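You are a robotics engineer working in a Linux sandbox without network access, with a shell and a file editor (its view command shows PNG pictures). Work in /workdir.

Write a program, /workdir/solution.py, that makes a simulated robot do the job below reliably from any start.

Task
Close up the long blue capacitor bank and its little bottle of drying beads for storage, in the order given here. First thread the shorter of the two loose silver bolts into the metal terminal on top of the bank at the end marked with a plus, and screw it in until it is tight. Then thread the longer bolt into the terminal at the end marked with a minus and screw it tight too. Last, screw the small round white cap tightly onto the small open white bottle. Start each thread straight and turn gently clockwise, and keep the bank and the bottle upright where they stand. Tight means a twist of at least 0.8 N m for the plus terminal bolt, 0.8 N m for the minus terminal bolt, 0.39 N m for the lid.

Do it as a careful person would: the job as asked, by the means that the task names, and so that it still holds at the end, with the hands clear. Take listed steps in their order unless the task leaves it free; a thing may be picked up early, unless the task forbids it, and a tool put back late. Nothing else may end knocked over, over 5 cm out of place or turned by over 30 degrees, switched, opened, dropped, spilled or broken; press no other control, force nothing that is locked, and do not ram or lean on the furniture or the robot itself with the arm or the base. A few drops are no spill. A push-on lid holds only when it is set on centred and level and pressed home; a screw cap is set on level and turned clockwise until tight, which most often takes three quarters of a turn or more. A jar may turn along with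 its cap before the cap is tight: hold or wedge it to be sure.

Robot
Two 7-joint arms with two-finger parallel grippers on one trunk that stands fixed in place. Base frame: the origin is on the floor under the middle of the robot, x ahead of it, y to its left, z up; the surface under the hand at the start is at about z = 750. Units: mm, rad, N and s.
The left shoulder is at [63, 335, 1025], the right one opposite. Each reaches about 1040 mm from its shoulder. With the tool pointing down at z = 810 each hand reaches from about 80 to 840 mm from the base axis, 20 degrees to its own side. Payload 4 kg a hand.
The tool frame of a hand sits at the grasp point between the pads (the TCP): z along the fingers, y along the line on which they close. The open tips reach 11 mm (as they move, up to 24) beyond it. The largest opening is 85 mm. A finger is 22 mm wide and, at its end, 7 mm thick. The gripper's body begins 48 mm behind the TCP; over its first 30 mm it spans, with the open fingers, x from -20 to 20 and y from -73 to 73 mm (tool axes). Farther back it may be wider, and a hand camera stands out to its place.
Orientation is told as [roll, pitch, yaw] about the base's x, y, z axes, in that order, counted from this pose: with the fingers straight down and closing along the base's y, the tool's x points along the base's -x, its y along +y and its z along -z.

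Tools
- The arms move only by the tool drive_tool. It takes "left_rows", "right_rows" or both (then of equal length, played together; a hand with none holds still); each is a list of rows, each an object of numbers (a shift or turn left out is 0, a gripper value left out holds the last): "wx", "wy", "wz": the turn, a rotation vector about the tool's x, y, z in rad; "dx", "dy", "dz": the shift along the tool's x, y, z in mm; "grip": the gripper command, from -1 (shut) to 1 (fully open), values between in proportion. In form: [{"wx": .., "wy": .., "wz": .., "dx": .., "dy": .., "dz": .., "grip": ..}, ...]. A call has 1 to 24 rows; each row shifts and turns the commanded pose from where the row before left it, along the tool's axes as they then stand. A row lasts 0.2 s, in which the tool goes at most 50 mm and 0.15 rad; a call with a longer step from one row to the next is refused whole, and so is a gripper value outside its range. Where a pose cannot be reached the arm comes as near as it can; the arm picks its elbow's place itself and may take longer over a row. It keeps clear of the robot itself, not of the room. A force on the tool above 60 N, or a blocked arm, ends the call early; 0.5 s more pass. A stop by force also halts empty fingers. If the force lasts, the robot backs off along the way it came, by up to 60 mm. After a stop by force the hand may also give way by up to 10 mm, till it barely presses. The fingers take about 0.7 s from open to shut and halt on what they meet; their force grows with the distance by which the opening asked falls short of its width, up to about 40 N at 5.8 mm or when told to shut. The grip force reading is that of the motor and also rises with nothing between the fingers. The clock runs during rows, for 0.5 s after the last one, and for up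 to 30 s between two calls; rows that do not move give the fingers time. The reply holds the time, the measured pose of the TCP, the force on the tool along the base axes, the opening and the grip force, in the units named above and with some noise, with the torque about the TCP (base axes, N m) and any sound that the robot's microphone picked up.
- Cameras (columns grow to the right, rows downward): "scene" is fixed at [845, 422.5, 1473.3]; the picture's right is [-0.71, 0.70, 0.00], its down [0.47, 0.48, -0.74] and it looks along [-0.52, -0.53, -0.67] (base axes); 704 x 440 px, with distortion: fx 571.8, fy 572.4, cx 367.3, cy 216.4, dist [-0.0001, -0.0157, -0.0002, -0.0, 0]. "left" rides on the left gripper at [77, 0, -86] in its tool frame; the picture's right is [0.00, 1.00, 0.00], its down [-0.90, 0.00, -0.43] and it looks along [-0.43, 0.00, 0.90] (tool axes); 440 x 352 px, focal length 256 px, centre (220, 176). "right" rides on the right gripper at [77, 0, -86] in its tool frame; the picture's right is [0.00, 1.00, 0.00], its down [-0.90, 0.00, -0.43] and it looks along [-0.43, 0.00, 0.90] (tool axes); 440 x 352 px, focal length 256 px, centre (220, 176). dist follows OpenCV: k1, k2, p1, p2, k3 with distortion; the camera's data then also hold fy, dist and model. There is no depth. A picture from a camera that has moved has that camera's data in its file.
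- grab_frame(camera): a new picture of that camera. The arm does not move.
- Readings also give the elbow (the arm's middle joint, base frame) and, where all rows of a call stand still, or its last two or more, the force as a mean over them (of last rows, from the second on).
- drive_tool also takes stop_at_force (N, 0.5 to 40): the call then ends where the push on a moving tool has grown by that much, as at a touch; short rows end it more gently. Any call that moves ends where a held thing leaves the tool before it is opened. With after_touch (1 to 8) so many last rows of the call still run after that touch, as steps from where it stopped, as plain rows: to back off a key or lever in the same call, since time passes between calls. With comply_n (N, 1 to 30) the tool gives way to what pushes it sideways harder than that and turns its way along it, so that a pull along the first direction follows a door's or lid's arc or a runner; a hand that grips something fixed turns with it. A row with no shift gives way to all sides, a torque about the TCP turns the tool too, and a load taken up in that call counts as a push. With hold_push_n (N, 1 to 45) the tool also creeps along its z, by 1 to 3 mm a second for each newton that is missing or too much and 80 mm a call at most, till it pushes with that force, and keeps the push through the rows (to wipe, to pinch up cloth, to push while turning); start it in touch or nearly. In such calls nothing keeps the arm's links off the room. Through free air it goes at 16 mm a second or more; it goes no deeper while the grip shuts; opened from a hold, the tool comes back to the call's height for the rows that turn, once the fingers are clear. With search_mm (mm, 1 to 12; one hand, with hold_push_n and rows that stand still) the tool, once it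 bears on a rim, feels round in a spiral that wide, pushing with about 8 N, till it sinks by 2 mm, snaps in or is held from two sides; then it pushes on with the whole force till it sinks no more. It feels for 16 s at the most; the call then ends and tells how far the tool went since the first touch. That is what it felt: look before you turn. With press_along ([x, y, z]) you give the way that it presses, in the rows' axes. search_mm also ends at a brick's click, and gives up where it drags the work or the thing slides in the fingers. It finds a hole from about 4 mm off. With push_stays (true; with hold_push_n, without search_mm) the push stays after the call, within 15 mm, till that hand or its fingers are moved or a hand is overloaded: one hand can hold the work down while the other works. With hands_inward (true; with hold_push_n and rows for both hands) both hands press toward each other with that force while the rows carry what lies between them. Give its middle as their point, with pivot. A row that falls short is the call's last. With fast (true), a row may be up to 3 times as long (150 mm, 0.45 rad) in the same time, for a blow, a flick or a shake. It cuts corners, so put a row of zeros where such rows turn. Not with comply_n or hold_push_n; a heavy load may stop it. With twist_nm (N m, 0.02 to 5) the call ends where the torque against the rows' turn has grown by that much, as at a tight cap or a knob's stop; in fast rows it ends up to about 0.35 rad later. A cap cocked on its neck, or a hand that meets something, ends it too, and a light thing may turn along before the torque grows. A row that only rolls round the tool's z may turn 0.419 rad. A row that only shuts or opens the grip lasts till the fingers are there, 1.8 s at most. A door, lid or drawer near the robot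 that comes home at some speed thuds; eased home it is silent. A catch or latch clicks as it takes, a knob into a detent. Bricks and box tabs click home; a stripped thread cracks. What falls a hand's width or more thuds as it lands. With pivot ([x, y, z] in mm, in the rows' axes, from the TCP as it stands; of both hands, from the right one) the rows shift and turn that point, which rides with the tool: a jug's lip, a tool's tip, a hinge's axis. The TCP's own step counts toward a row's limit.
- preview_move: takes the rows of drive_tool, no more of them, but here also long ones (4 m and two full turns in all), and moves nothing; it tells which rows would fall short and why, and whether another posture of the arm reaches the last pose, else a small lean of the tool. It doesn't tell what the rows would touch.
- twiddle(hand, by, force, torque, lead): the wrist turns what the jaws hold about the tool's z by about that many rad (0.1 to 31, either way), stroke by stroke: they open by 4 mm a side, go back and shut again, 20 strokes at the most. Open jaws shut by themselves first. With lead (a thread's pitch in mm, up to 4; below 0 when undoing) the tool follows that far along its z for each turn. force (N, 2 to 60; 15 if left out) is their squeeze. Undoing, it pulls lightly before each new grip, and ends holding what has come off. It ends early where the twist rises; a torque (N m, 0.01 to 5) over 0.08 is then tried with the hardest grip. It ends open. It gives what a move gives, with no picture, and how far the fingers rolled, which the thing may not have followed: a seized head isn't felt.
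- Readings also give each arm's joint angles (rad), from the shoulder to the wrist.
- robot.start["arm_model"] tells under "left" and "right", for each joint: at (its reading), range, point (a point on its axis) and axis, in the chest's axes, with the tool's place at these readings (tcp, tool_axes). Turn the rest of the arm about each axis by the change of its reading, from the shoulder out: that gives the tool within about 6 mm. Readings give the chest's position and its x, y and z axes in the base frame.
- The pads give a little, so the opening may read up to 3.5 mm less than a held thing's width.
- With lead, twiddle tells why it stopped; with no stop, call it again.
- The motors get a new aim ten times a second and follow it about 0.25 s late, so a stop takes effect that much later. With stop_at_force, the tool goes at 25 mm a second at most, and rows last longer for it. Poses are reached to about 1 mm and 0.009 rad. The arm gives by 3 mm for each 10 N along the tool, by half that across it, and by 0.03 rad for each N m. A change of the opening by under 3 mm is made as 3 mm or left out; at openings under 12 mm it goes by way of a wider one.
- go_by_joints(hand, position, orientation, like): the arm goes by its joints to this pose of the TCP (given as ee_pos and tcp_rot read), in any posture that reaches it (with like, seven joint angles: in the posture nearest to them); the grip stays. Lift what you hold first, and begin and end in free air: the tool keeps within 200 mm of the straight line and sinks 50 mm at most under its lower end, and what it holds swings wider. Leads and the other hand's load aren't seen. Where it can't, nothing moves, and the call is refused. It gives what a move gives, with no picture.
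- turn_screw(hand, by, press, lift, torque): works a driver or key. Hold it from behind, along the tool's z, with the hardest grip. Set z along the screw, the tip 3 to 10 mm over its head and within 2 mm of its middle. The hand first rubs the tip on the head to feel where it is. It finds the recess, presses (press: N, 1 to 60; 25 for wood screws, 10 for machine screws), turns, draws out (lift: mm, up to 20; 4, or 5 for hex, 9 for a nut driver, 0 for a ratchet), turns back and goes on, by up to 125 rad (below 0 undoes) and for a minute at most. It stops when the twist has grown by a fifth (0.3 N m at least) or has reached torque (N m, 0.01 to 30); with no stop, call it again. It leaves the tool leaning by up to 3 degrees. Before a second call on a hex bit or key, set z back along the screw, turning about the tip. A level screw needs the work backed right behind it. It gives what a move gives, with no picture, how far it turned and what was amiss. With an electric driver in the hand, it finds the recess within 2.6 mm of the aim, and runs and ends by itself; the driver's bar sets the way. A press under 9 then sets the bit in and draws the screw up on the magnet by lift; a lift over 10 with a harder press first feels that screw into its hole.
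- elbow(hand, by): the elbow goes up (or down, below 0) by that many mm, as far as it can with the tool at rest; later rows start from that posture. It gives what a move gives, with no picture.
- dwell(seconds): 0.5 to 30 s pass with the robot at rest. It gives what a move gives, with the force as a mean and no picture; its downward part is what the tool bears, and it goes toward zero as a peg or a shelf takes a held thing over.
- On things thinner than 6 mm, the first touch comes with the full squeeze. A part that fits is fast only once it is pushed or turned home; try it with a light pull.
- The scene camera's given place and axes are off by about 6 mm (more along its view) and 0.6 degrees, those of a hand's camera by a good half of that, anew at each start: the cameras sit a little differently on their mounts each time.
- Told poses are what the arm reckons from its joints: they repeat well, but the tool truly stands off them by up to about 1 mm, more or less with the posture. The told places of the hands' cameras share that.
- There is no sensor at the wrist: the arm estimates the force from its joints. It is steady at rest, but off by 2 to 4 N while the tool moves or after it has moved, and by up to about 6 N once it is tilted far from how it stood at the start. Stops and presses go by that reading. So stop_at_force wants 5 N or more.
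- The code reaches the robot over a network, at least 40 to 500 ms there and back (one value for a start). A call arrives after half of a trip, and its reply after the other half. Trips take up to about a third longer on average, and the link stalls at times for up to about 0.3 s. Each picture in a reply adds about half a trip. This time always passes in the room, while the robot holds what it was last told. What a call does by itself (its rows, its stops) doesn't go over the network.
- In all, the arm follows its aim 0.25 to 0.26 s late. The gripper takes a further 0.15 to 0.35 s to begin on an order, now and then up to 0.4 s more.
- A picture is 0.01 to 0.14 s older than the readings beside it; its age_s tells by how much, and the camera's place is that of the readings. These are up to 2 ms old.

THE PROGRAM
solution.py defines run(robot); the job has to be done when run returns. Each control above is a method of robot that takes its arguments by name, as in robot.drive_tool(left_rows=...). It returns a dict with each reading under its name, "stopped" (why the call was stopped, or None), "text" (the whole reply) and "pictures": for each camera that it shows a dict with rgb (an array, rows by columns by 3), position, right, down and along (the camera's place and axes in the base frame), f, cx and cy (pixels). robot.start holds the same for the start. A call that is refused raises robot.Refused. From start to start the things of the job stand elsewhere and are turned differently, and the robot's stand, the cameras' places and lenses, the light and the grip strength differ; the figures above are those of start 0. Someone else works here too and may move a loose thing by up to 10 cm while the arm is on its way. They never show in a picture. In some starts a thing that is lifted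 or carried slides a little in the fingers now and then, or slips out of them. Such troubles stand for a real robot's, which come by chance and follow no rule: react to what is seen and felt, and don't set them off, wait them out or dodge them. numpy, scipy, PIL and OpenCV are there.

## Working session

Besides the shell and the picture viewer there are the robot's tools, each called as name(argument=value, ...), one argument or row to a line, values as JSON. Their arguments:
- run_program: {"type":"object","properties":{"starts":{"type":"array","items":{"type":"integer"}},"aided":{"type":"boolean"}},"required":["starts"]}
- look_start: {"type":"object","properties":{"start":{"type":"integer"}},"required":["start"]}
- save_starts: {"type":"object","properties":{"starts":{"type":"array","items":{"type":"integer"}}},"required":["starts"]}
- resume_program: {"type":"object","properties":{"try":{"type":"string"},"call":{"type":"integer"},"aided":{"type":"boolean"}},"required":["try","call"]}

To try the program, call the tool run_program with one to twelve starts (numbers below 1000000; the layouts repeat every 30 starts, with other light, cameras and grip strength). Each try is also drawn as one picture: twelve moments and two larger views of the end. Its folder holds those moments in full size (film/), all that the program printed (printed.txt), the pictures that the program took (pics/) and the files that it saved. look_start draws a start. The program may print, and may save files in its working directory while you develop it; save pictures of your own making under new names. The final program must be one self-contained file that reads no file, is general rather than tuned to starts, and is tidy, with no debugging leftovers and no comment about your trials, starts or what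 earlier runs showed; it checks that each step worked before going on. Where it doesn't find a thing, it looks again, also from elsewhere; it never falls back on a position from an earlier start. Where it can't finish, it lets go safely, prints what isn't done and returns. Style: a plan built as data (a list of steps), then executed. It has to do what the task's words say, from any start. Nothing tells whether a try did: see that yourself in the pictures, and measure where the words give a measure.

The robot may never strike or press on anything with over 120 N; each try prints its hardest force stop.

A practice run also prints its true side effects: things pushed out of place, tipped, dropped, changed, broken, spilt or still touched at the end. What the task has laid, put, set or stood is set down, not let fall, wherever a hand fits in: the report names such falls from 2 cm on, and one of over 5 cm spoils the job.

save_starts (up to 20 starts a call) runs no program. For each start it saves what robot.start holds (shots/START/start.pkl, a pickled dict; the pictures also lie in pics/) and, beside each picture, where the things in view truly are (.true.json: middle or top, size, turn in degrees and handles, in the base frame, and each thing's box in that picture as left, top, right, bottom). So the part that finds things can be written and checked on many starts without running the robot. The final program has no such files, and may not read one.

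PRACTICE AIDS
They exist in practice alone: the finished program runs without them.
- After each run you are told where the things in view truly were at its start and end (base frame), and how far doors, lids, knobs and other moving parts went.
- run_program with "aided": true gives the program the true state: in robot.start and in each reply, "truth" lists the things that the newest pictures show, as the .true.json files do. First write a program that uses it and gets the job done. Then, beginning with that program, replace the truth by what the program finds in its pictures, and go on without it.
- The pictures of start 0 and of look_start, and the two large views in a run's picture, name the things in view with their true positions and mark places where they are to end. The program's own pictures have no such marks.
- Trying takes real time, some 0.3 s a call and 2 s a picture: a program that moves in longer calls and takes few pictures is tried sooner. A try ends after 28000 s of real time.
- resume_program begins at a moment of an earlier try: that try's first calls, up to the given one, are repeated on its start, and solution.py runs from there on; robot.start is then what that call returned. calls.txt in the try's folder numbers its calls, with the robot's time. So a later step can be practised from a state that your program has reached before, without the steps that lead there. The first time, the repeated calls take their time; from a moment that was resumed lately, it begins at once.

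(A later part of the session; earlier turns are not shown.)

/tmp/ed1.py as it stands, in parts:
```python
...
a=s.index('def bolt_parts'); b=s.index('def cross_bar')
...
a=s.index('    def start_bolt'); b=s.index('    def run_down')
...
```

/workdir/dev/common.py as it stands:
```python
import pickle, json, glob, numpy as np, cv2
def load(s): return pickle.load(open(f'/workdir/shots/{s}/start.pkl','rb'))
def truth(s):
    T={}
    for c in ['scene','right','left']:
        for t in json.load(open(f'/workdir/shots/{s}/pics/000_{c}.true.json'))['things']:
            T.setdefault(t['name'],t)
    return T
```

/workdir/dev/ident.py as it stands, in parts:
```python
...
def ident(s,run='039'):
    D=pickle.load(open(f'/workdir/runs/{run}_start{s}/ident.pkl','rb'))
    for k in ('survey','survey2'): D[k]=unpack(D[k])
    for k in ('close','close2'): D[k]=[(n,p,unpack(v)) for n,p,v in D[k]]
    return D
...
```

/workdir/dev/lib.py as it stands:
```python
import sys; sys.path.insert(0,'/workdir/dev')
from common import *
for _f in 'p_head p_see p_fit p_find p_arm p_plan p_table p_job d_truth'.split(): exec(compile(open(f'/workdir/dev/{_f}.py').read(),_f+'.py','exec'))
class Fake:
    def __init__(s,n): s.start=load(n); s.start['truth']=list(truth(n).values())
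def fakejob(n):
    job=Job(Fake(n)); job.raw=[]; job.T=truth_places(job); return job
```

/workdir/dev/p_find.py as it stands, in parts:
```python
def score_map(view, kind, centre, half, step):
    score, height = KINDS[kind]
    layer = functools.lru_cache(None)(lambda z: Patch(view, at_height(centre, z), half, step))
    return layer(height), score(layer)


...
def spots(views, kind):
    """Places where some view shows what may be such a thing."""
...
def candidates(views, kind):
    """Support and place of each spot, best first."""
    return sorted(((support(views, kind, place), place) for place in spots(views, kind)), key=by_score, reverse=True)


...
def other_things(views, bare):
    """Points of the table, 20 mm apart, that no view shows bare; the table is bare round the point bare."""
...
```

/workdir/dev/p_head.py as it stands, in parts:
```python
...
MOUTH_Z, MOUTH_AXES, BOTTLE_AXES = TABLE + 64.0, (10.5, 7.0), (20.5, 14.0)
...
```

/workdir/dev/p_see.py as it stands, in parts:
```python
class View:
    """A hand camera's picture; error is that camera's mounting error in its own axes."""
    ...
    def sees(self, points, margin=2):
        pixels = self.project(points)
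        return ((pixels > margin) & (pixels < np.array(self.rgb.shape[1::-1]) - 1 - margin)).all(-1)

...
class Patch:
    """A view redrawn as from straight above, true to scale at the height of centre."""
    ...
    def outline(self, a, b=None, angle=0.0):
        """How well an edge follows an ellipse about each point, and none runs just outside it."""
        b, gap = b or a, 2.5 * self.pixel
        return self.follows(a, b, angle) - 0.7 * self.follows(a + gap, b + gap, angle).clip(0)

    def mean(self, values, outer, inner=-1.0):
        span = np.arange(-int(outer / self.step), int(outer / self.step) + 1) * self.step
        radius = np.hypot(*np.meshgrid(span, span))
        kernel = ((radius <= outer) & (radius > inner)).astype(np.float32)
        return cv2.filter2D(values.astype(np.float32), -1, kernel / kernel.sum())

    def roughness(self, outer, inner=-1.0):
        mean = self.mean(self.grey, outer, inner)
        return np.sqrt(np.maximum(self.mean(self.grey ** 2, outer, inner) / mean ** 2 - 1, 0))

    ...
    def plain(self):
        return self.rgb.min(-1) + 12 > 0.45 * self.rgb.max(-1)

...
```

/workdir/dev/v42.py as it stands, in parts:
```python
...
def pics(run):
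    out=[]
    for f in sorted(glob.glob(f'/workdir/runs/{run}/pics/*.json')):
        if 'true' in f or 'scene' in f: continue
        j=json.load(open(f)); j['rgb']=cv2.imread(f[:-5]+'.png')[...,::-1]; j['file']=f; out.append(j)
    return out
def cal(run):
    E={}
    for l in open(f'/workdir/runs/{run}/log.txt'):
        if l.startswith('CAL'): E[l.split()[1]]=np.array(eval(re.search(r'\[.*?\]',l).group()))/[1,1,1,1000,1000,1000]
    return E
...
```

run_program(
  starts=[186,189,190],
  aided=true,
)

```text
start 186: the program ran to its end; ended at 780 s after 467 calls; force stops 0; side effects: none; picture: runs/041_start186/film.png
truly, at the start (base frame, mm): supercapacitor bank middle [590.0, -131.0, 821.0], turned -111.0 degrees; silica gel bottle middle [373.0, 249.0, 782.0], turned 65.0 degrees; plus terminal bolt middle [380.0, -180.0, 776.0], turned 90.0 degrees; minus terminal bolt middle [380.0, -20.0, 784.0], turned 90.0 degrees; lid middle [370.0, 120.0, 756.0], turned 90.0 degrees; plus terminal nut middle [380.0, -180.0, 765.0], turned to 90.0 degrees (shut 0.0, open 7862.0); plus terminal washer middle [380.0, -180.0, 758.0], slid to -0.2 (shut 0.0, open 27.0); minus terminal nut middle [380.0, -20.0, 765.0], turned to 90.0 degrees (shut 0.0, open 12470.0); minus terminal washer middle [380.0, -20.0, 758.0], slid to -0.2 (shut 0.0, open 43.0); insulating tape middle [620.0, 150.0, 759.0], turned 90.0 degrees; steel parts dish middle [650.0, 345.0, 771.0], turned 90.0 degrees
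truly, at the end (base frame, mm): supercapacitor bank middle [589.0, -132.0, 821.0], turned -111.0 degrees; silica gel bottle middle [373.0, 249.0, 782.0], turned 65.0 degrees; black box lid middle [626.0, -584.0, 813.0], turned 105.0 degrees; black storage box middle [626.0, -584.0, 789.0], turned 105.0 degrees; disc case lid middle [628.0, -590.0, 760.0], turned to -0.0 degrees (shut 0.0, open 175.0); clear disc case middle [628.0, -590.0, 754.0], turned 105.0 degrees; blank disc middle [714.0, -720.0, 811.0], turned -150.0 degrees; blank disc middle [714.0, -720.0, 809.0], turned 170.0 degrees; blank disc middle [714.0, -720.0, 807.0], turned 90.0 degrees; shrink-wrapped pack of blank discs middle [714.0, -720.0, 782.0], turned 90.0 degrees; offcut of white wire middle [695.0, -768.0, 778.0]; disc spindle middle [714.0, -720.0, 804.0], turned 90.0 degrees; black test probe middle [728.0, -393.0, 756.0], turned 57.0 degrees; red test probe middle [773.0, -452.0, 758.0], turned 89.0 degrees; black probe lead middle [772.0, -443.0, 754.0]
truly, parts that move: plus terminal nut turns from 0 (shut) to 7862 (open) degrees: 90 at the start, 90 to 90 on the way, 90 at the end; plus terminal washer slides from 0 (shut) to 27 (open) mm: -0.2 at the start, -0.2 to -0 on the way, -0.1 at the end; minus terminal nut turns from 0 (shut) to 12470 (open) degrees: 90 at the start, 90 to 90 on the way, 90 at the end; minus terminal washer slides from 0 (shut) to 43 (open) mm: -0.2 at the start, -0.2 to -0.2 on the way, -0.2 at the end; disc case lid turns from 0 (shut) to 175 (open) degrees: -0 at the start, -0 to -0 on the way, -0 at the end; black probe-end clip lever turns from 0 (shut) to 38 (open) degrees: 3.1 at the start, 3.1 to 3.1 on the way, 3.1 at the end; multimeter hold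 button slides from 0 (shut) to 2 (open) mm: -0 at the start, -0 to -0 on the way, -0 at the end; red probe-end clip lever turns from 0 (shut) to 38 (open) degrees: 3.4 at the start, 3.4 to 3.4 on the way, 3.4 at the end

start 189: the program ran to its end; ended at 829 s after 455 calls; force stops 0; side effects: none; picture: runs/041_start189/film.png
truly, at the start (base frame, mm): supercapacitor bank middle [515.0, -127.0, 821.0], turned 93.0 degrees; silica gel bottle middle [489.0, 160.0, 782.0], turned -80.0 degrees; plus terminal bolt middle [330.0, -180.0, 776.0], turned 90.0 degrees; plus terminal nut middle [330.0, -180.0, 765.0], turned to 90.0 degrees (shut 0.0, open 7862.0); plus terminal washer middle [330.0, -180.0, 758.0], slid to -0.2 (shut 0.0, open 27.0); black probe-end clip lever middle [708.0, -331.0, 761.0], turned to 3.1 degrees (shut 0.0, open 38.0); black test probe middle [678.0, -393.0, 756.0], turned 57.0 degrees; black probe-end clip middle [709.0, -328.0, 755.0], turned -101.0 degrees; minus terminal bolt middle [330.0, -20.0, 784.0], turned 90.0 degrees; multimeter range dial middle [756.0, -237.0, 784.0], turned to 54.0 degrees (shut 0.0, open 180.0); multimeter middle [740.0, -235.0, 766.0], turned 83.0 degrees; red probe-end clip lever middle [725.0, -383.0, 764.0], turned to 3.4 degrees (shut 0.0, open 38.0); lid middle [320.0, 120.0, 756.0], turned 90.0 degrees; minus terminal nut middle [330.0, -20.0, 765.0], turned to 90.0 degrees (shut 0.0, open 12470.0); minus terminal washer middle [330.0, -20.0, 758.0], slid to -0.2 (shut 0.0, open 43.0); black box lid middle [576.0, -584.0, 813.0], turned 105.0 degrees
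truly, at the end (base frame, mm): supercapacitor bank middle [517.0, -128.0, 821.0], turned 91.0 degrees; silica gel bottle middle [489.0, 160.0, 782.0], turned -80.0 degrees; black box lid middle [576.0, -584.0, 813.0], turned 105.0 degrees; black storage box middle [576.0, -584.0, 789.0], turned 105.0 degrees; disc case lid middle [578.0, -590.0, 760.0], turned to -0.0 degrees (shut 0.0, open 175.0); clear disc case middle [578.0, -590.0, 754.0], turned 105.0 degrees; plus terminal bolt middle [520.0, -287.0, 911.0], turned 162.0 degrees; blank disc middle [664.0, -720.0, 811.0], turned -150.0 degrees; blank disc middle [664.0, -720.0, 809.0], turned 170.0 degrees; blank disc middle [664.0, -720.0, 807.0], turned 90.0 degrees; plus terminal nut middle [520.0, -287.0, 900.0], turned to 90.0 degrees (shut 0.0, open 7862.0); plus spring washer middle [520.0, -287.0, 896.0], slid to 0.3 (shut 0.0, open 28.0); plus terminal washer middle [520.0, -287.0, 894.0], slid to -0.0 (shut 0.0, open 27.0); shrink-wrapped pack of blank discs middle [664.0, -720.0, 782.0], turned 90.0 degrees; offcut of white wire middle [645.0, -768.0, 778.0]; disc spindle middle [664.0, -720.0, 804.0], turned 90.0 degrees
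truly, parts that move: plus terminal nut turns from 0 (shut) to 7862 (open) degrees: 90 at the start, 90 to 90 on the way, 90 at the end; plus terminal washer slides from 0 (shut) to 27 (open) mm: -0.2 at the start, -0.2 to 0 on the way, -0 at the end; black probe-end clip lever turns from 0 (shut) to 38 (open) degrees: 3.1 at the start, 3.1 to 3.1 on the way, 3.1 at the end; multimeter range dial turns from 0 (shut) to 180 (open) degrees: 54 at the start, 54 to 54 on the way, 54 at the end; red probe-end clip lever turns from 0 (shut) to 38 (open) degrees: 3.4 at the start, 3.4 to 3.4 on the way, 3.4 at the end; minus terminal nut turns from 0 (shut) to 12470 (open) degrees: 90 at the start, 90 to 90 on the way, 90 at the end; minus terminal washer slides from 0 (shut) to 43 (open) mm: -0.2 at the start, -0.2 to -0.2 on the way, -0.2 at the end; disc case lid turns from 0 (shut) to 175 (open) degrees: -0 at the start, -0 to -0 on the way, -0 at the end

start 190: the program ran to its end; ended at 785 s after 479 calls; force stops 0; side effects: none; picture: runs/041_start190/film.png
truly, at the start (base frame, mm): supercapacitor bank middle [579.0, -163.0, 821.0], turned 116.0 degrees; silica gel bottle middle [457.0, 418.0, 782.0], turned 28.0 degrees; lid middle [420.0, 120.0, 756.0], turned 90.0 degrees; minus terminal bolt middle [430.0, -20.0, 784.0], turned 90.0 degrees; plus terminal bolt middle [430.0, -180.0, 776.0], turned 90.0 degrees; minus terminal nut middle [430.0, -20.0, 765.0], turned to 90.0 degrees (shut 0.0, open 12470.0); plus terminal washer middle [430.0, -180.0, 758.0], slid to -0.2 (shut 0.0, open 27.0); minus terminal washer middle [430.0, -20.0, 758.0], slid to -0.2 (shut 0.0, open 43.0); insulating tape middle [670.0, 150.0,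 759.0], turned 90.0 degrees
truly, at the end (base frame, mm): supercapacitor bank middle [579.0, -164.0, 821.0], turned 115.0 degrees; silica gel bottle middle [457.0, 418.0, 782.0], turned 28.0 degrees; black box lid middle [676.0, -584.0, 813.0], turned 105.0 degrees; black storage box middle [676.0, -584.0, 789.0], turned 105.0 degrees; plus terminal bolt middle [646.0, -308.0, 911.0], turned -138.0 degrees; disc case lid middle [678.0, -590.0, 760.0], turned to -0.0 degrees (shut 0.0, open 175.0); plus terminal nut middle [646.0, -308.0, 900.0], turned to 90.0 degrees (shut 0.0, open 7862.0); plus spring washer middle [646.0, -308.0, 896.0], slid to 0.3 (shut 0.0, open 28.0); plus terminal washer middle [646.0, -308.0, 894.0], slid to -0.1 (shut 0.0, open 27.0); clear disc case middle [678.0, -590.0, 754.0], turned 105.0 degrees; blank disc middle [764.0, -720.0, 811.0], turned -150.0 degrees; shrink-wrapped pack of blank discs middle [764.0, -720.0, 782.0], turned 90.0 degrees; offcut of white wire middle [745.0, -768.0, 778.0]; disc spindle middle [764.0, -720.0, 804.0], turned 90.0 degrees; steel parts dish middle [700.0, 345.0, 771.0], turned 90.0 degrees
truly, parts that move: minus terminal nut turns from 0 (shut) to 12470 (open) degrees: 90 at the start, 90 to 90 on the way, 90 at the end; plus terminal washer slides from 0 (shut) to 27 (open) mm: -0.2 at the start, -0.2 to 0 on the way, -0.1 at the end; minus terminal washer slides from 0 (shut) to 43 (open) mm: -0.2 at the start, -0.2 to -0.2 on the way, -0.2 at the end; disc case lid turns from 0 (shut) to 175 (open) degrees: -0 at the start, -0 to -0 on the way, -0 at the end; black probe-end clip lever turns from 0 (shut) to 38 (open) degrees: 3.1 at the start, 3.1 to 3.1 on the way, 3.1 at the end; plus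 terminal nut turns from 0 (shut) to 7862 (open) degrees: 90 at the start, 90 to 90 on the way, 90 at the end; multimeter range dial turns from 0 (shut) to 180 (open) degrees: 54 at the start, 54 to 54 on the way, 54 at the end; minus spring washer slides from 0 (shut) to 44 (open) mm: 0.3 at the start, 0.3 to 0.3 on the way, 0.3 at the end
```

```bash
cd /workdir/runs; for s in 186 189 190; do grep PROBE 041_start$s/log.txt | sed -E 's/PROBE //; s/, /,/g; s/,90.0,/,/' | cut -c1-190; done
```

```text
start [-125.0,-111.0]
0.03 before [0.23,-0.02] held [[0.23,0.13,0.16],[-0.05,0.01,-0.05]] open [0.13,-0.07] diff [0.05,0.04] sum 0.09 spring [0.04,0.04] [-127.0,-111.0]
0.06 before [0.21,-0.04] held [[0.43,0.31,0.32],[-0.09,-0.11,-0.12]] open [0.12,-0.16] diff [0.23,0.05] sum 0.28 spring [-0.0,0.5] [-129.0,-111.0]
0.06 before [0.32,-0.02] held [[0.47,0.62,0.56],[0.12,0.04,0.03]] open [0.3,-0.13] diff [0.25,0.19] sum 0.44 spring [0.67,0.5] [-130.0,-111.0]
0.09 before [0.27,-0.11] held [[0.23,0.2,0.26],[0.11,0.17,0.13]] open [0.22,-0.08] diff [0.01,0.22] sum 0.23 spring [0.53,0.5] [-131.0,-111.0]
0.09 before [0.21,-0.08] held [[0.54,0.45,0.45],[0.2,0.18,0.15]] open [0.22,-0.14] diff [0.26,0.32] sum 0.58 spring [-0.08,-0.0] [-131.0,-111.0]
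0.12 before [0.41,-0.25] held [[0.62,0.59,0.63],[0.26,0.17,0.08]] open [0.24,-0.07] diff [0.37,0.24] sum 0.61 spring [0.53,0.5] [-132.0,-111.0]
0.12 before [0.29,-0.11] held [[0.78,0.62,0.68],[0.23,0.22,0.2]] open [0.47,-0.13] diff [0.22,0.35] sum 0.57 spring [0.46,0.54] [-132.0,-111.0]
0.15 before [0.36,-0.02] held [[0.59,0.56,0.46],[0.07,0.01,0.03]] open [0.12,-0.1] diff [0.42,0.13] sum 0.55 spring [0.55,0.1] [-132.0,-111.0]
0.15 before [0.3,-0.12] held [[0.43,0.38,0.3],[0.25,0.17,0.12]] open [0.11,-0.14] diff [0.26,0.32] sum 0.58 spring [0.04,0.55] [-132.0,-111.0]
0.18 before [0.43,-0.18] held [[0.66,0.65,0.58],[0.04,0.02,0.04]] open [0.17,-0.08] diff [0.45,0.11] sum 0.57 spring [0.55,0.53] [-133.0,-111.0]
0.18 before [0.26,-0.07] held [[0.35,0.28,0.26],[0.21,0.08,-0.02]] open [0.11,-0.11] diff [0.19,0.2] sum 0.39 spring [0.04,0.61] [-133.0,-111.0]
0.21 before [0.29,-0.11] held [[0.53,0.48,0.48],[0.22,0.21,0.2]] open [0.07,-0.06] diff [0.42,0.27] sum 0.69 spring [0.61,0.55] [-134.0,-111.0]
0.21 before [0.55,-0.06] held [[0.2,0.14,0.09],[0.24,0.17,0.12]] open [0.04,-0.03] diff [0.11,0.21] sum 0.32 spring [0.59,0.57] [-134.0,-111.0]
0.25 before [0.33,-0.12] held [[0.49,0.49,0.48],[0.23,0.21,0.21]] open [-0.15,-0.18] diff [0.64,0.4] sum 1.04 spring [0.5,0.44] [-135.0,-111.0]
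0.3 before [0.26,-0.1] held [[0.25,0.23,0.2],[0.33,0.29,0.32]] open [-0.15,-0.14] diff [0.37,0.46] sum 0.83 spring [-0.02,0.5] [-135.0,-111.0]
0.4 before [0.09,-0.04] held [[0.54,0.56,0.55],[0.19,0.15,0.15]] open [-0.11,-0.15] diff [0.66,0.31] sum 0.97 spring [0.48,0.55] [-136.0,-111.0]
0.15 before [0.27,-0.26] held [[0.36,0.26,0.25],[-0.05,-0.1,-0.09]] open [-0.05,-0.06] diff [0.34,-0.02] sum 0.33 spring [0.55,-0.11] [-136.0,-111.0]
0.15 before [0.24,-0.01] held [[0.34,0.29,0.32],[0.16,0.17,0.14]] open [-0.05,-0.06] diff [0.36,0.22] sum 0.59 spring [0.53,0.02] [-136.0,-111.0]
start [179.0,nan,93.0]
0.03 before [0.06,0.04] held [[0.38,0.28,0.41],[0.27,0.25,0.33]] open [0.17,0.09] diff [0.18,0.19] sum 0.38 spring [0.48,0.5] [177.0,nan,93.0]
0.06 before [0.24,0.08] held [[0.46,0.18,0.29],[0.29,0.3,0.18]] open [0.15,0.06] diff [0.16,0.19] sum 0.35 spring [0.48,0.63] [175.0,nan,93.0]
0.06 before [0.22,0.03] held [[0.51,0.52,0.47],[0.42,0.37,0.36]] open [0.21,0.1] diff [0.29,0.28] sum 0.57 spring [0.55,0.61] [172.0,nan,93.0]
0.09 before [0.19,0.1] held [[0.62,0.59,0.57],[0.41,0.39,0.35]] open [0.2,0.02] diff [0.39,0.36] sum 0.75 spring [0.88,0.76] [170.0,nan,93.0]
0.09 before [0.33,0.03] held [[0.77,0.62,0.64],[0.49,0.43,0.39]] open [0.46,0.05] diff [0.21,0.39] sum 0.6 spring [0.07,0.84] [170.0,nan,93.0]
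0.12 before [0.19,-0.07] held [[0.79,0.76,0.75],[0.41,0.35,0.31]] open [0.29,-0.02] diff [0.48,0.38] sum 0.86 spring [0.5,0.59] [169.0,nan,92.0]
0.12 before [0.26,-0.01] held [[0.53,0.54,0.45],[0.46,0.41,0.39]] open [0.14,0.0] diff [0.36,0.42] sum 0.78 spring [0.54,0.88] [169.0,nan,92.0]
0.15 before [0.24,0.06] held [[0.64,0.66,0.65],[0.52,0.48,0.47]] open [-0.01,0.04] diff [0.66,0.46] sum 1.11 spring [0.97,0.92] [168.0,nan,92.0]
0.15 before [0.18,0.04] held [[0.85,0.83,0.78],[0.42,0.39,0.4]] open [0.46,0.01] diff [0.36,0.39] sum 0.76 spring [0.55,0.5] [168.0,nan,92.0]
0.18 before [0.2,-0.11] held [[0.56,0.58,0.57],[0.4,0.36,0.34]] open [0.15,-0.12] diff [0.43,0.49] sum 0.92 spring [0.88,-0.08] [167.0,nan,92.0]
0.18 before [0.29,-0.05] held [[0.72,0.67,0.7],[0.5,0.5,0.43]] open [0.18,-0.04] diff [0.51,0.52] sum 1.03 spring [1.05,0.04] [167.0,nan,92.0]
0.21 before [0.27,-0.02] held [[0.73,0.69,0.68],[0.56,0.54,0.51]] open [0.18,0.0] diff [0.52,0.53] sum 1.05 spring [0.48,0.02] [166.0,nan,92.0]
0.21 before [0.31,0.05] held [[0.88,0.79,0.78],[0.5,0.5,0.5]] open [0.37,-0.04] diff [0.45,0.54] sum 0.99 spring [1.03,-0.04] [166.0,nan,92.0]
0.25 before [0.42,-0.11] held [[0.72,0.67,0.54],[0.48,0.47,0.46]] open [0.05,-0.05] diff [0.59,0.52] sum 1.11 spring [0.73,-0.04] [165.0,nan,92.0]
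0.3 before [0.26,-0.05] held [[1.0,0.95,0.95],[0.52,0.53,0.47]] open [0.29,-0.06] diff [0.68,0.57] sum 1.25 spring [0.99,-0.08] [164.0,nan,91.0]
0.4 before [0.3,-0.05] held [[0.62,0.68,0.63],[0.47,0.26,0.14]] open [0.4,0.07] diff [0.24,0.21] sum 0.46 spring [0.17,0.17] [162.0,nan,91.0]
0.15 before [0.11,-0.11] held [[0.62,0.56,0.54],[0.29,0.3,0.29]] open [0.14,-0.04] diff [0.43,0.34] sum 0.77 spring [-0.07,-0.04] [162.0,nan,91.0]
0.15 before [0.33,0.06] held [[0.78,0.77,0.74],[0.38,0.36,0.37]] open [0.52,0.0] diff [0.24,0.37] sum 0.61 spring [0.96,-0.04] [162.0,nan,91.0]
start [-125.0,nan,116.0]
0.03 before [-0.22,0.08] held [[-0.05,-0.1,-0.11],[0.25,0.25,0.26]] open [-0.31,0.07] diff [0.22,0.18] sum 0.4 spring [0.02,0.29] [-127.0,nan,116.0]
0.06 before [-0.07,0.03] held [[0.19,0.18,0.27],[0.39,0.37,0.39]] open [-0.03,0.21] diff [0.24,0.17] sum 0.41 spring [0.55,0.52] [-130.0,nan,116.0]
0.06 before [0.04,0.18] held [[0.01,-0.0,-0.02],[0.4,0.37,0.34]] open [-0.1,0.05] diff [0.09,0.32] sum 0.41 spring [0.0,0.59] [-132.0,nan,116.0]
0.09 before [-0.01,0.13] held [[0.31,0.29,0.26],[0.41,0.4,0.41]] open [0.27,0.03] diff [0.02,0.38] sum 0.4 spring [0.5,0.74] [-134.0,nan,116.0]
0.09 before [-0.04,0.18] held [[0.11,0.08,0.1],[0.43,0.4,0.38]] open [-0.03,0.13] diff [0.12,0.27] sum 0.4 spring [0.46,0.5] [-134.0,nan,115.0]
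0.12 before [0.1,0.07] held [[0.56,0.53,0.51],[0.37,0.35,0.35]] open [-0.12,0.22] diff [0.65,0.14] sum 0.79 spring [0.46,0.55] [-135.0,nan,115.0]
0.12 before [-0.06,0.06] held [[0.03,-0.02,-0.04],[0.52,0.5,0.44]] open [0.11,0.14] diff [-0.12,0.35] sum 0.23 spring [0.52,0.53] [-135.0,nan,115.0]
0.15 before [0.03,0.11] held [[0.21,0.17,0.15],[0.58,0.56,0.57]] open [-0.28,0.03] diff [0.45,0.54] sum 1.0 spring [0.46,0.54] [-136.0,nan,115.0]
0.15 before [-0.11,0.13] held [[0.43,0.27,0.26],[0.44,0.46,0.42]] open [-0.05,0.02] diff [0.37,0.42] sum 0.79 spring [0.52,0.52] [-136.0,nan,115.0]
0.18 before [-0.0,0.03] held [[0.09,0.1,0.06],[0.65,0.66,0.61]] open [-0.25,0.13] diff [0.34,0.51] sum 0.85 spring [0.5,0.5] [-136.0,nan,115.0]
0.18 before [-0.03,0.08] held [[0.17,0.15,0.15],[0.67,0.63,0.59]] open [0.11,0.1] diff [0.04,0.53] sum 0.57 spring [0.61,0.53] [-136.0,nan,115.0]
0.21 before [-0.08,-0.01] held [[0.19,0.09,0.15],[0.55,0.55,0.5]] open [-0.1,0.08] diff [0.25,0.45] sum 0.7 spring [0.38,0.59] [-137.0,nan,115.0]
0.21 before [-0.01,0.07] held [[0.42,0.35,0.4],[0.65,0.66,0.56]] open [-0.07,0.16] diff [0.46,0.47] sum 0.93 spring [0.63,1.01] [-137.0,nan,115.0]
0.25 before [0.15,-0.03] held [[-0.01,-0.04,-0.06],[0.61,0.6,0.55]] open [-0.22,0.12] diff [0.18,0.47] sum 0.65 spring [-0.0,1.07] [-138.0,nan,115.0]
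0.3 before [-0.09,0.23] held [[0.02,-0.02,-0.02],[0.37,0.4,0.4]] open [-0.04,0.1] diff [0.03,0.29] sum 0.33 spring [0.5,0.46] [-138.0,nan,115.0]
0.4 before [-0.05,0.12] held [[0.12,0.13,0.12],[0.22,0.15,0.18]] open [-0.06,-0.05] diff [0.19,0.23] sum 0.42 spring [0.04,0.57] [-138.0,nan,115.0]
0.15 before [-0.19,-0.15] held [[0.29,0.26,0.26],[0.56,0.53,0.51]] open [0.19,0.06] diff [0.08,0.47] sum 0.55 spring [-0.02,0.55] [-138.0,nan,115.0]
0.15 before [-0.2,0.05] held [[0.3,0.26,0.26],[0.42,0.42,0.37]] open [-0.35,0.09] diff [0.63,0.31] sum 0.94 spring [0.02,0.0] [-138.0,nan,115.0]
```

```bash
cd /workdir/dev; grep -l "fast" e*.py; grep -l twiddle e*.py; wc -l e[0-9].py e1[0-4].py e2[0-5].py | tr '\n' ' '; echo; cat e9.py | cut -c1-220 | head -50
```

```text
e11.py
e3.py
e4.py
e7.py
   26 e1.py    31 e2.py    16 e3.py     5 e4.py    12 e5.py    20 e6.py    25 e7.py    23 e8.py    16 e9.py    14 e10.py    19 e11.py     4 e12.py    26 e13.py    31 e14.py    30 e20.py    18 e21.py    12 e22.py    10 e23.py     8 e24.py    13 e25.py   359 total 
def run(robot):
    b=B(robot); st=dict(robot.start); print('arm_model' in st)
    st=pickle.load(open('/workdir/shots/0/start.pkl','rb')) if 'arm_model' not in st else st
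    L=Arm(st,'left'); c=np.array([608.7,-207.8,894.])
    az=np.radians(-25); g=np.radians(15); R=side(az,g); u=np.array([np.cos(az),np.sin(az),0])
    corner=c+u*5+[0,0,-2.8]; p=corner-R@[-11,0,23.5]
    pre=p-u*90+[0,0,25]
    q=L.best(pre,R); print(q,L.fk(q)[2][3])
    yawA=az
    b.move('right',[608.7,-207.8,956],rotz(-1.2)@R0,step=6)
    b.call('go_by_joints',show='left',hand='left',position=list(pre+[0,0,60]),orientation=list(rpy_of(R)),like=list(q))
    b.move('left',pre,R,grip=0.05); b.pic('left','pre'); b.pic('scene','s0')
    print(robot.preview_move(left_rows=b.rows('left',p,R,10))['text'])
    b.move('left',p+[0,0,6],R,step=10,stop_at_force=10); b.pic('left','near'); b.pic('scene','s1'); b.pic('right','r1')
    b.call('drive_tool',show='left',left_rows=b.rows('left',b.pose('left')[0]-[0,0,12],R,1),stop_at_force=6);b.pic('left','touch')
    b.grip('left',-1); b.pic('left','grip'); b.pic('right','r2')
```

```bash
cd /workdir/runs; ls | head -70 | tr '\n' ' '; for r in 008 009 010 011 012; do for d in ${r}_*; do echo "== $d"; head -c 700 $d/printed.txt; done; done 2>/dev/null | head -70 | cut -c1-170
```

```text
003_start0 004_start0 005_start0 006_start0 007_start0 008_start0 009_start0 010_start0 011_start0 012_start0 013_start0 014_start31 014_start32 014_start33 014_start34 014_start35 014_start36 015_start0 015_start1 015_start2 015_start3 015_start4 015_start5 015_start6 015_start7 015_start8 015_start9 016_start0 017_start0 017_start5 018_start6 019_start6 020_start6 021_start6 022_start6 023_start6 024_start6 025_start6 026_start6 027_start6 028_start6 029_start6 030_start0 030_start6 031_start6 032_start0 033_start6 034_start60 034_start61 034_start62 034_start63 034_start64 034_start65 034_start66 034_start67 034_start68 034_start69 034_start70 034_start71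 035_start100 035_start101 035_start90 035_start91 035_start92 035_start93 035_start94 035_start95 035_start96 035_start97 035_start98 == 008_start0
===== hex
drive_tool t 254.3 r [608.6, -207.7, 956.5] [-0.002, -0.002, -1.005] F [0.2, -2.7, 1.8] T [0.38, -0.02, 0.0] op 12.8 40.0 q7 1.388 stop None
drive_tool t 255.8 r [608.3, -206.6, 956.2] [0.0, -0.002, -1.25] F [0.6, -0.5, 0.2] T [0.03, -0.08, 0.18] op 13.6 39.7 q7 1.168 stop stopped in row 4 (right hand): the to
   >> ['stopped in row 4 (right hand): the torque grew by the amount asked; the commanded pose is now the measured one']
drive_tool t 262.2 r [609.6, -207.3, 956.3] [0.004, -0.005, -2.253] F [1.5, -1.8, -1.2] T [-0.06, -0.31, 0.28] op 13.2 40.0 q7 0.267 stop None
      truth supercapacitor bank [571.0, -== 009_start0
===== hex slow
  th 0.45 op 12.8 -> 13.6 yaw -1.246 Tz 0.14 F [0.0, -0.8, -0.3] stopped in row 6 (ri
  th 0.5 op 13.6 -> 14.8 yaw -1.85 Tz 0.2 F [1.2, -1.5, 2.1] -
      truth supercapacitor bank [571.0, -54.0, 821.0] 104.0 0 None
      truth plus terminal bolt [609.0, -208.0, 911.0] 101.0 0 None
===== hex quick
  th 0.5 op 13.6 -> 14.8 yaw -1.847 Tz 0.0 F [2.4, -0.3, 1.4] -
      truth supercapacitor bank [571.0, -54.0, 821.0] 104.0 0 None
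      truth plus terminal bolt [609.0, -208.0, 911.0] 101.0 0 None
===== flange
  th 0.1 op 17.2 -> 16.4 yaw -1.073 Tz -0.21 F [-0.6, -0.9, -1.0] stopped in row 2 (ri
  th 0.15 op 17.2 -> 17.2 yaw -1.105 Tz -0.19 F [-1.0, -1.1, -1.6] stopped in row 2 (ri
== 010_start0
=== hex + press
drive_tool t 256.9 r [608.5, -208.2, 955.8] [0.012, -0.01, -1.19] F [-8.0, -6.5, 44.8] T [-0.08, 0.29, 0.27] op 13.6 40.2 q7 1.215 stop None
drive_tool t 261.3 r [607.7, -209.9, 955.6] [0.014, -0.002, -1.894] F [-10.5, -9.5, 44.9] T [0.08, 0.45, 0.04] op 14.8 39.9 q7 0.59 stop None
      truth supercapacitor bank [571.0, -54.0, 822.0] 104.0 0 None
      truth plus terminal bolt [609.0, -208.0, 911.0] 100.0 0 None
=== tips on washer + flange
drive_tool t 275.2 r [609.3, -207.4, 919.7] [0.023, -0.009, -1.197] F [-8.1, -6.7, 43.3] T [0.15, -0.03, -0.13] op 17.2 38.2 q7 1.189 stop None
drive_tool t 278.0 r [609.6, -207.8, 919.2] [0.014, -0.009, -1.4] F [-2.0, 0.0, 1.4] T [-0.09, == 011_start0
True
[ 1.01324265  0.83302366 -0.13219385  1.98696789 -0.75673948 -1.12383968
  0.3044809 ] [ 228.91642048   69.04825614 1308.5105388 ]
move->[ 608.7 -207.8  956. ] t 252.1 r [609.3, -207.3, 956.7] [0.0, 0.0, -1.204] F [0.6, -1.1, -0.5] T [0.16, 0.0, 0.05] op 30.0 0.1 q7 1.21 stop None
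go_by_joints t 260.7 l [513.4, -163.9, 992.4] [-0.016, 1.311, 2.688] F [2.5, 0.8, 1.3] T [-0.04, 0.29, -0.28] op 85.2 0.1 q7 0.424 stop None
move->[ 513.7 -163.5  932.9] t 261.9 l [514.1, -163.6, 933.7] [0.021, 1.311, 2.723] F [0.6, 2.4, 1.1] T [-0.23, 0.35, -0.38] op 45.2 0.0 q7 0.297 stop None
every row is in reach
move->[ 595.2 -201.5  913.9] t 267.2 l [595.6, -200.9, 913.5] [-0.024, 1.304, 2.69] F [0.3, 2.== 012_start0
drive_tool t 275.8 r [608.7, -207.8, 957.2] [-0.002, 0.0, -1.054] F [-2.7, -2.1, -0.9] T [0.06, -0.2, 0.05] op 13.2 40.1 q7 1.349 stop None
Tl -0.20 Tr 0.05 sum -0.15 yaw 2.712 -1.054 F [0.9, 0.4, 3.1] [-2.7, -2.1, -0.9] op 27.6 13.2 [(110.0, [609.0, -208.0, 911.0]), (104.0, [571.0, -53.0, 821.0])] None
Tl -0.34 Tr 0.09 sum -0.25 yaw 2.67 -1.087 F [1.3, 1.4, 2.3] [-0.9, -2.2, 1.1] op 27.6 13.2 [(108.0, [609.0, -208.0, 911.0]), (104.0, [571.0, -53.0, 821.0])] None
Tl -0.43 Tr 0.22 sum -0.21 yaw 2.629 -1.127 F [2.0, 2.0, 3.2] [0.0, -2.3, 1.6] op 27.6 13.2 [(105.0, [609.0, -208.0, 911.0]), (104.0, [571.0, -53.0, 821.0])] None
Tl -0.44 Tr 0.30 sum -0.14 yaw 2.592 -1.164 F [1.2, 3.2, 1.3] [0.0, -
```

```bash
cd /workdir/runs; sed -n '394,408p;428,433p' 040_start189/trace.txt | sed -E 's/\[[^]]*\] el \[[^]]*\]//' | cut -c1-150; sed -n 433p 040_start189/trace.txt | cut -c120-400; grep -a -n "passed its limit" 040_start189/*.txt | cut -c1-60 | head -3;  grep -n " 1158" 040_start189/calls.txt | cut -c1-300
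```

```text
1108.1 drive l 20 [509.5, 54.8, 902.7] [-2, 80, 94]  F [0.3, -0.6, -0.5] 39.6 stopped in row 11 (left hand): the force on the tool changed by as much 
1109.4 drive l 2 [509.4, 54.9, 903.9] [-2, 80, 94]  F [0.2, -0.4, -1.1] 39.6  
1110.9 drive r 3 [480.4, -585.3, 1059.5] [0, 0, 149]  F [-1.2, -1.7, -0.1] 40.0  
1115.2 drive r 17 [380.7, 26.5, 950.4] [0, 0, -174]  F [-1.3, -0.8, 1.9] 40.0  
1117.1 drive r 5 [510.9, 39.5, 950.1] [0, 0, -174]  F [-1.4, -2.2, 0.7] 40.0  
1118.4 drive r 2 [510.5, 39.5, 953.4] [0, 0, -174]  F [-1.3, -2.3, 0.3] 40.0  
1120.7 drive r 2 [509.2, 40.0, 923.4] [0, 0, -174]  F [-1.4, -1.9, 0.9] 40.0  
1121.9 drive r 2 [510.7, 39.9, 923.6] [0, 0, -174]  F [-1.5, -2.1, 1.0] 40.0  
1123.2 drive r 2 [510.6, 39.0, 923.6] [0, 0, -174]  F [-1.6, -1.4, 1.1] 40.0  
1124.5 drive r 2 [509.2, 40.1, 923.5] [0, 0, -174]  F [-1.8, -1.1, 1.0] 40.0  
1129.0 drive r 24 [509.7, 40.5, 910.4] [0, 0, -174]  F [-0.6, -0.7, 1.3] 40.0 stopped in row 18 (right hand): the force on the tool changed by as much
1130.2 drive r 2 [509.8, 40.3, 911.7] [0, 0, -174]  F [-0.5, -0.9, 0.2] 40.0  
1132.1 drive l 5 [509.6, 55.0, 903.9] [-2, 80, 92]  F [-0.5, -0.4, -1.4] 39.6  
1132.1 drive r 5 [509.9, 40.2, 911.7] [0, 0, -176]  F [-0.9, -1.0, 0.5] 40.0  
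1134.0 drive l 5 [510.3, 55.1, 903.3] [-2, 80, 89]  F [-0.9, 0.0, -2.2] 39.6  
1152.6 drive l 3 [515.9, 54.4, 903.9] [-2, 80, 69]  F [-1.1, -0.9, -2.2] 39.6  
1152.6 drive r 3 [510.3, 40.7, 911.4] [0, 0, 161]  F [-0.3, -0.4, 0.1] 40.0  
1154.5 drive l 5 [508.9, 55.2, 903.4] [-2, 80, 93]  F [0.1, -0.5, -2.9] 39.6  
1154.5 drive r 5 [509.3, 40.3, 911.3] [0, 0, -174]  F [-1.5, -1.6, 1.0] 40.0  
1156.5 drive l 3 [509.0, 55.2, 903.5] [-3, 80, 93]  F [0.1, 0.0, -2.8] 26.7  
1158.8 drive r 3 [509.6, 38.9, 912.6] [0, 0, -174]  F [-1.7, -4.7, 1.7] 28.0 stopped in row 3 (right hand): the force on the tool passed its limit at 
-4.7, 1.7] 28.0 stopped in row 3 (right hand): the force on the tool passed its limit at 60 N (the reading ['stops so far: 1, the hardest at 60 N']
040_start189/trace.txt:433:1158.8 drive r 3 [509.6, 38.9, 91
447:447 1158.8 s drive_tool
```

```bash
dmesg 2>/dev/null | tail -5 | cut -c1-200; cat /sys/fs/cgroup/memory.events 2>/dev/null; cd /workdir/runs; for s in 182 185 187 191; do tail -1 040_start$s/log.txt | cut -c1-80; tail -c 300 040_start$s/printed.txt; done; cd ../dev; cat > t18.py <<'E'
from ident import *
import resource
D=ident(160); m=lambda:resource.getrusage(0).ru_maxrss//1024
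print(m()); v=D['survey']; spots(v,'bolt'); print(m()); candidates(v,'bottle'); print(m()); other_things(v,D['places']['cap']); print(m())
E
python t18.py
```

```text
STEP 205.3 find the short bolt
STEP 290.7 find the bottle
Could not find the bottle: the bottle is not to be seen.
Could not find the bottle: the bottle is not to be seen.
STEP 247.4 thread the short bolt into the plus terminal
STEP 183.0 find the short bolt
204
337
337
748
```

```bash
cd /workdir/runs; grep -v "sight\|^  bank" 040_start185/log.txt | cut -c1-150 | head -40; cd ../dev; python - <<'E'
from lib import *
T=truth(5); print({k:(v['centre']) for k,v in T.items() if k in('silica gel bottle','lid','supercapacitor bank','minus terminal bolt')})
E
ls ../runs/040_start185/pics | wc -l
```

```text
STEP 0.0 look over the table
STEP 39.6 find the cap
  cap 0.73684764 [324.17, 121.54, 762.0]
STEP 39.6 calibrate the left camera
CAL left [-2.43, 0.14, -5.43, 1.01, -3.35, 1.67] [320.32, 119.76, 762.0] 0.12
STEP 64.5 calibrate the right camera
CAL right [-0.71, 0.61, 0.71, 3.22, -0.81, 7.37] [319.96, 119.92, 762.0] 0.23
STEP 88.2 find the bank
STEP 88.2 read the signs on the bank
  signs [0.77, -0.0]
STEP 124.7 find the bottle
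  bottle [258.87, 183.62, 814.0] 0.12780204
  bottle [621.71, 163.86, 814.0] 0.0
  bottle [809.66, 315.26, 814.0] 0.0
SETBACK the bottle is not to be seen
STEP 188.2 look over the table
STEP 211.1 find the cap
  cap 0.7877566 [319.12, 121.58, 762.0]
STEP 211.1 find the bank
STEP 211.1 find the bottle
  bottle [665.97, -421.41, 814.0] 0.0054806783
  bottle [696.56, -299.85, 814.0] 0.0
  bottle [621.42, 175.58, 814.0] 0.0
SETBACK the bottle is not to be seen
STEP 266.7 look over the table
STEP 290.7 find the cap
  cap 0.73361206 [320.5, 119.93, 762.0]
STEP 290.7 find the bank
STEP 290.7 find the bottle
{'supercapacitor bank': [453.0, -117.0, 821.0], 'silica gel bottle': [259.0, 183.0, 782.0], 'minus terminal bolt': [330.0, -20.0, 784.0], 'lid': [320.0, 120.0, 756.0]}
110
```

```bash
cd /workdir/dev; cat > t19.py <<'E'
from v42 import *
run='040_start185'; p=np.array([259,183,814.]); E=cal(run); ims=[]
for j in pics(run):
    v=View(j,E['left' if 'left' in j['file'][-12:] else 'right'])
    if v.sees(p,10) and len(ims)<16:
        patch,score=score_map(v,'bottle',p,45,1.0); near=np.linalg.norm(patch.points-p,axis=-1)<7
        oval=np.max([patch.outline(*MOUTH_AXES,a) for a in np.arange(8)*np.pi/8],0); i=np.unravel_index((oval*near).argmax(),oval.shape)
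        print(j['file'][-14:],(v.place-p).round(),'score %.2f oval %.2f darker %.2f rough %.2f plain %.2f'%(score[near].max(),oval[i],(patch.mean(patch.grey,5)/patch.mean(patch.grey,15,11.5))[i],patch.roughness(16,12)[i],patch.mean(patch.plain(),16,11)[i]))
        ims.append(cv2.resize(Patch(v,p,35,0.5).rgb.astype(np.uint8),(140,140)))
ims+=[ims[0]*0]*(16-len(ims))
cv2.imwrite('/tmp/a.png',np.vstack([np.hstack(ims[:8]),np.hstack(ims[8:])])[...,::-1])
E
python t19.py
```

```text
/006_left.json [311. 240. 348.] score 0.00 oval 0.32 darker 0.33 rough 0.99 plain 1.00
/008_left.json [260.  50. 347.] score 0.00 oval 0.36 darker 0.51 rough 0.94 plain 1.00
/011_left.json [422. -10. 347.] score 0.00 oval 0.35 darker 0.53 rough 0.75 plain 1.00
/013_left.json [ 144. -283.  346.] score 0.02 oval 0.45 darker 0.22 rough 0.55 plain 0.92
023_right.json [ 417. -312.  341.] score 0.00 oval 0.16 darker 0.84 rough 0.12 plain 1.00
/031_left.json [ 75. -44. 325.] score 0.38 oval 0.59 darker 0.13 rough 0.32 plain 0.97
/034_left.json [154. -42. 206.] score 0.00 oval 0.39 darker 0.43 rough 0.95 plain 0.98
/036_left.json [ 60.  33. 206.] score 0.07 oval 0.51 darker 0.20 rough 0.62 plain 0.98
/039_left.json [-23. -80. 206.] score 0.40 oval 0.41 darker 0.12 rough 0.28 plain 1.00
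/041_left.json [  70. -156.  205.] score 0.10 oval 0.52 darker 0.14 rough 0.34 plain 0.70
/043_left.json [ 55. -79. 326.] score 0.53 oval 0.53 darker 0.12 rough 0.25 plain 1.00
051_right.json [ 35.  23. 201.] score 0.56 oval 0.63 darker 0.08 rough 0.27 plain 1.00
053_right.json [-27. -84. 199.] score 0.54 oval 0.54 darker 0.19 rough 0.22 plain 1.00
056_right.json [  88. -149.  200.] score 0.00 oval 0.40 darker 0.45 rough 0.70 plain 0.70
058_right.json [149. -43. 200.] score 0.01 oval 0.54 darker 0.34 rough 0.85 plain 0.99
060_right.json [ 75. -72. 320.] score 0.33 oval 0.60 darker 0.10 rough 0.35 plain 1.00
```

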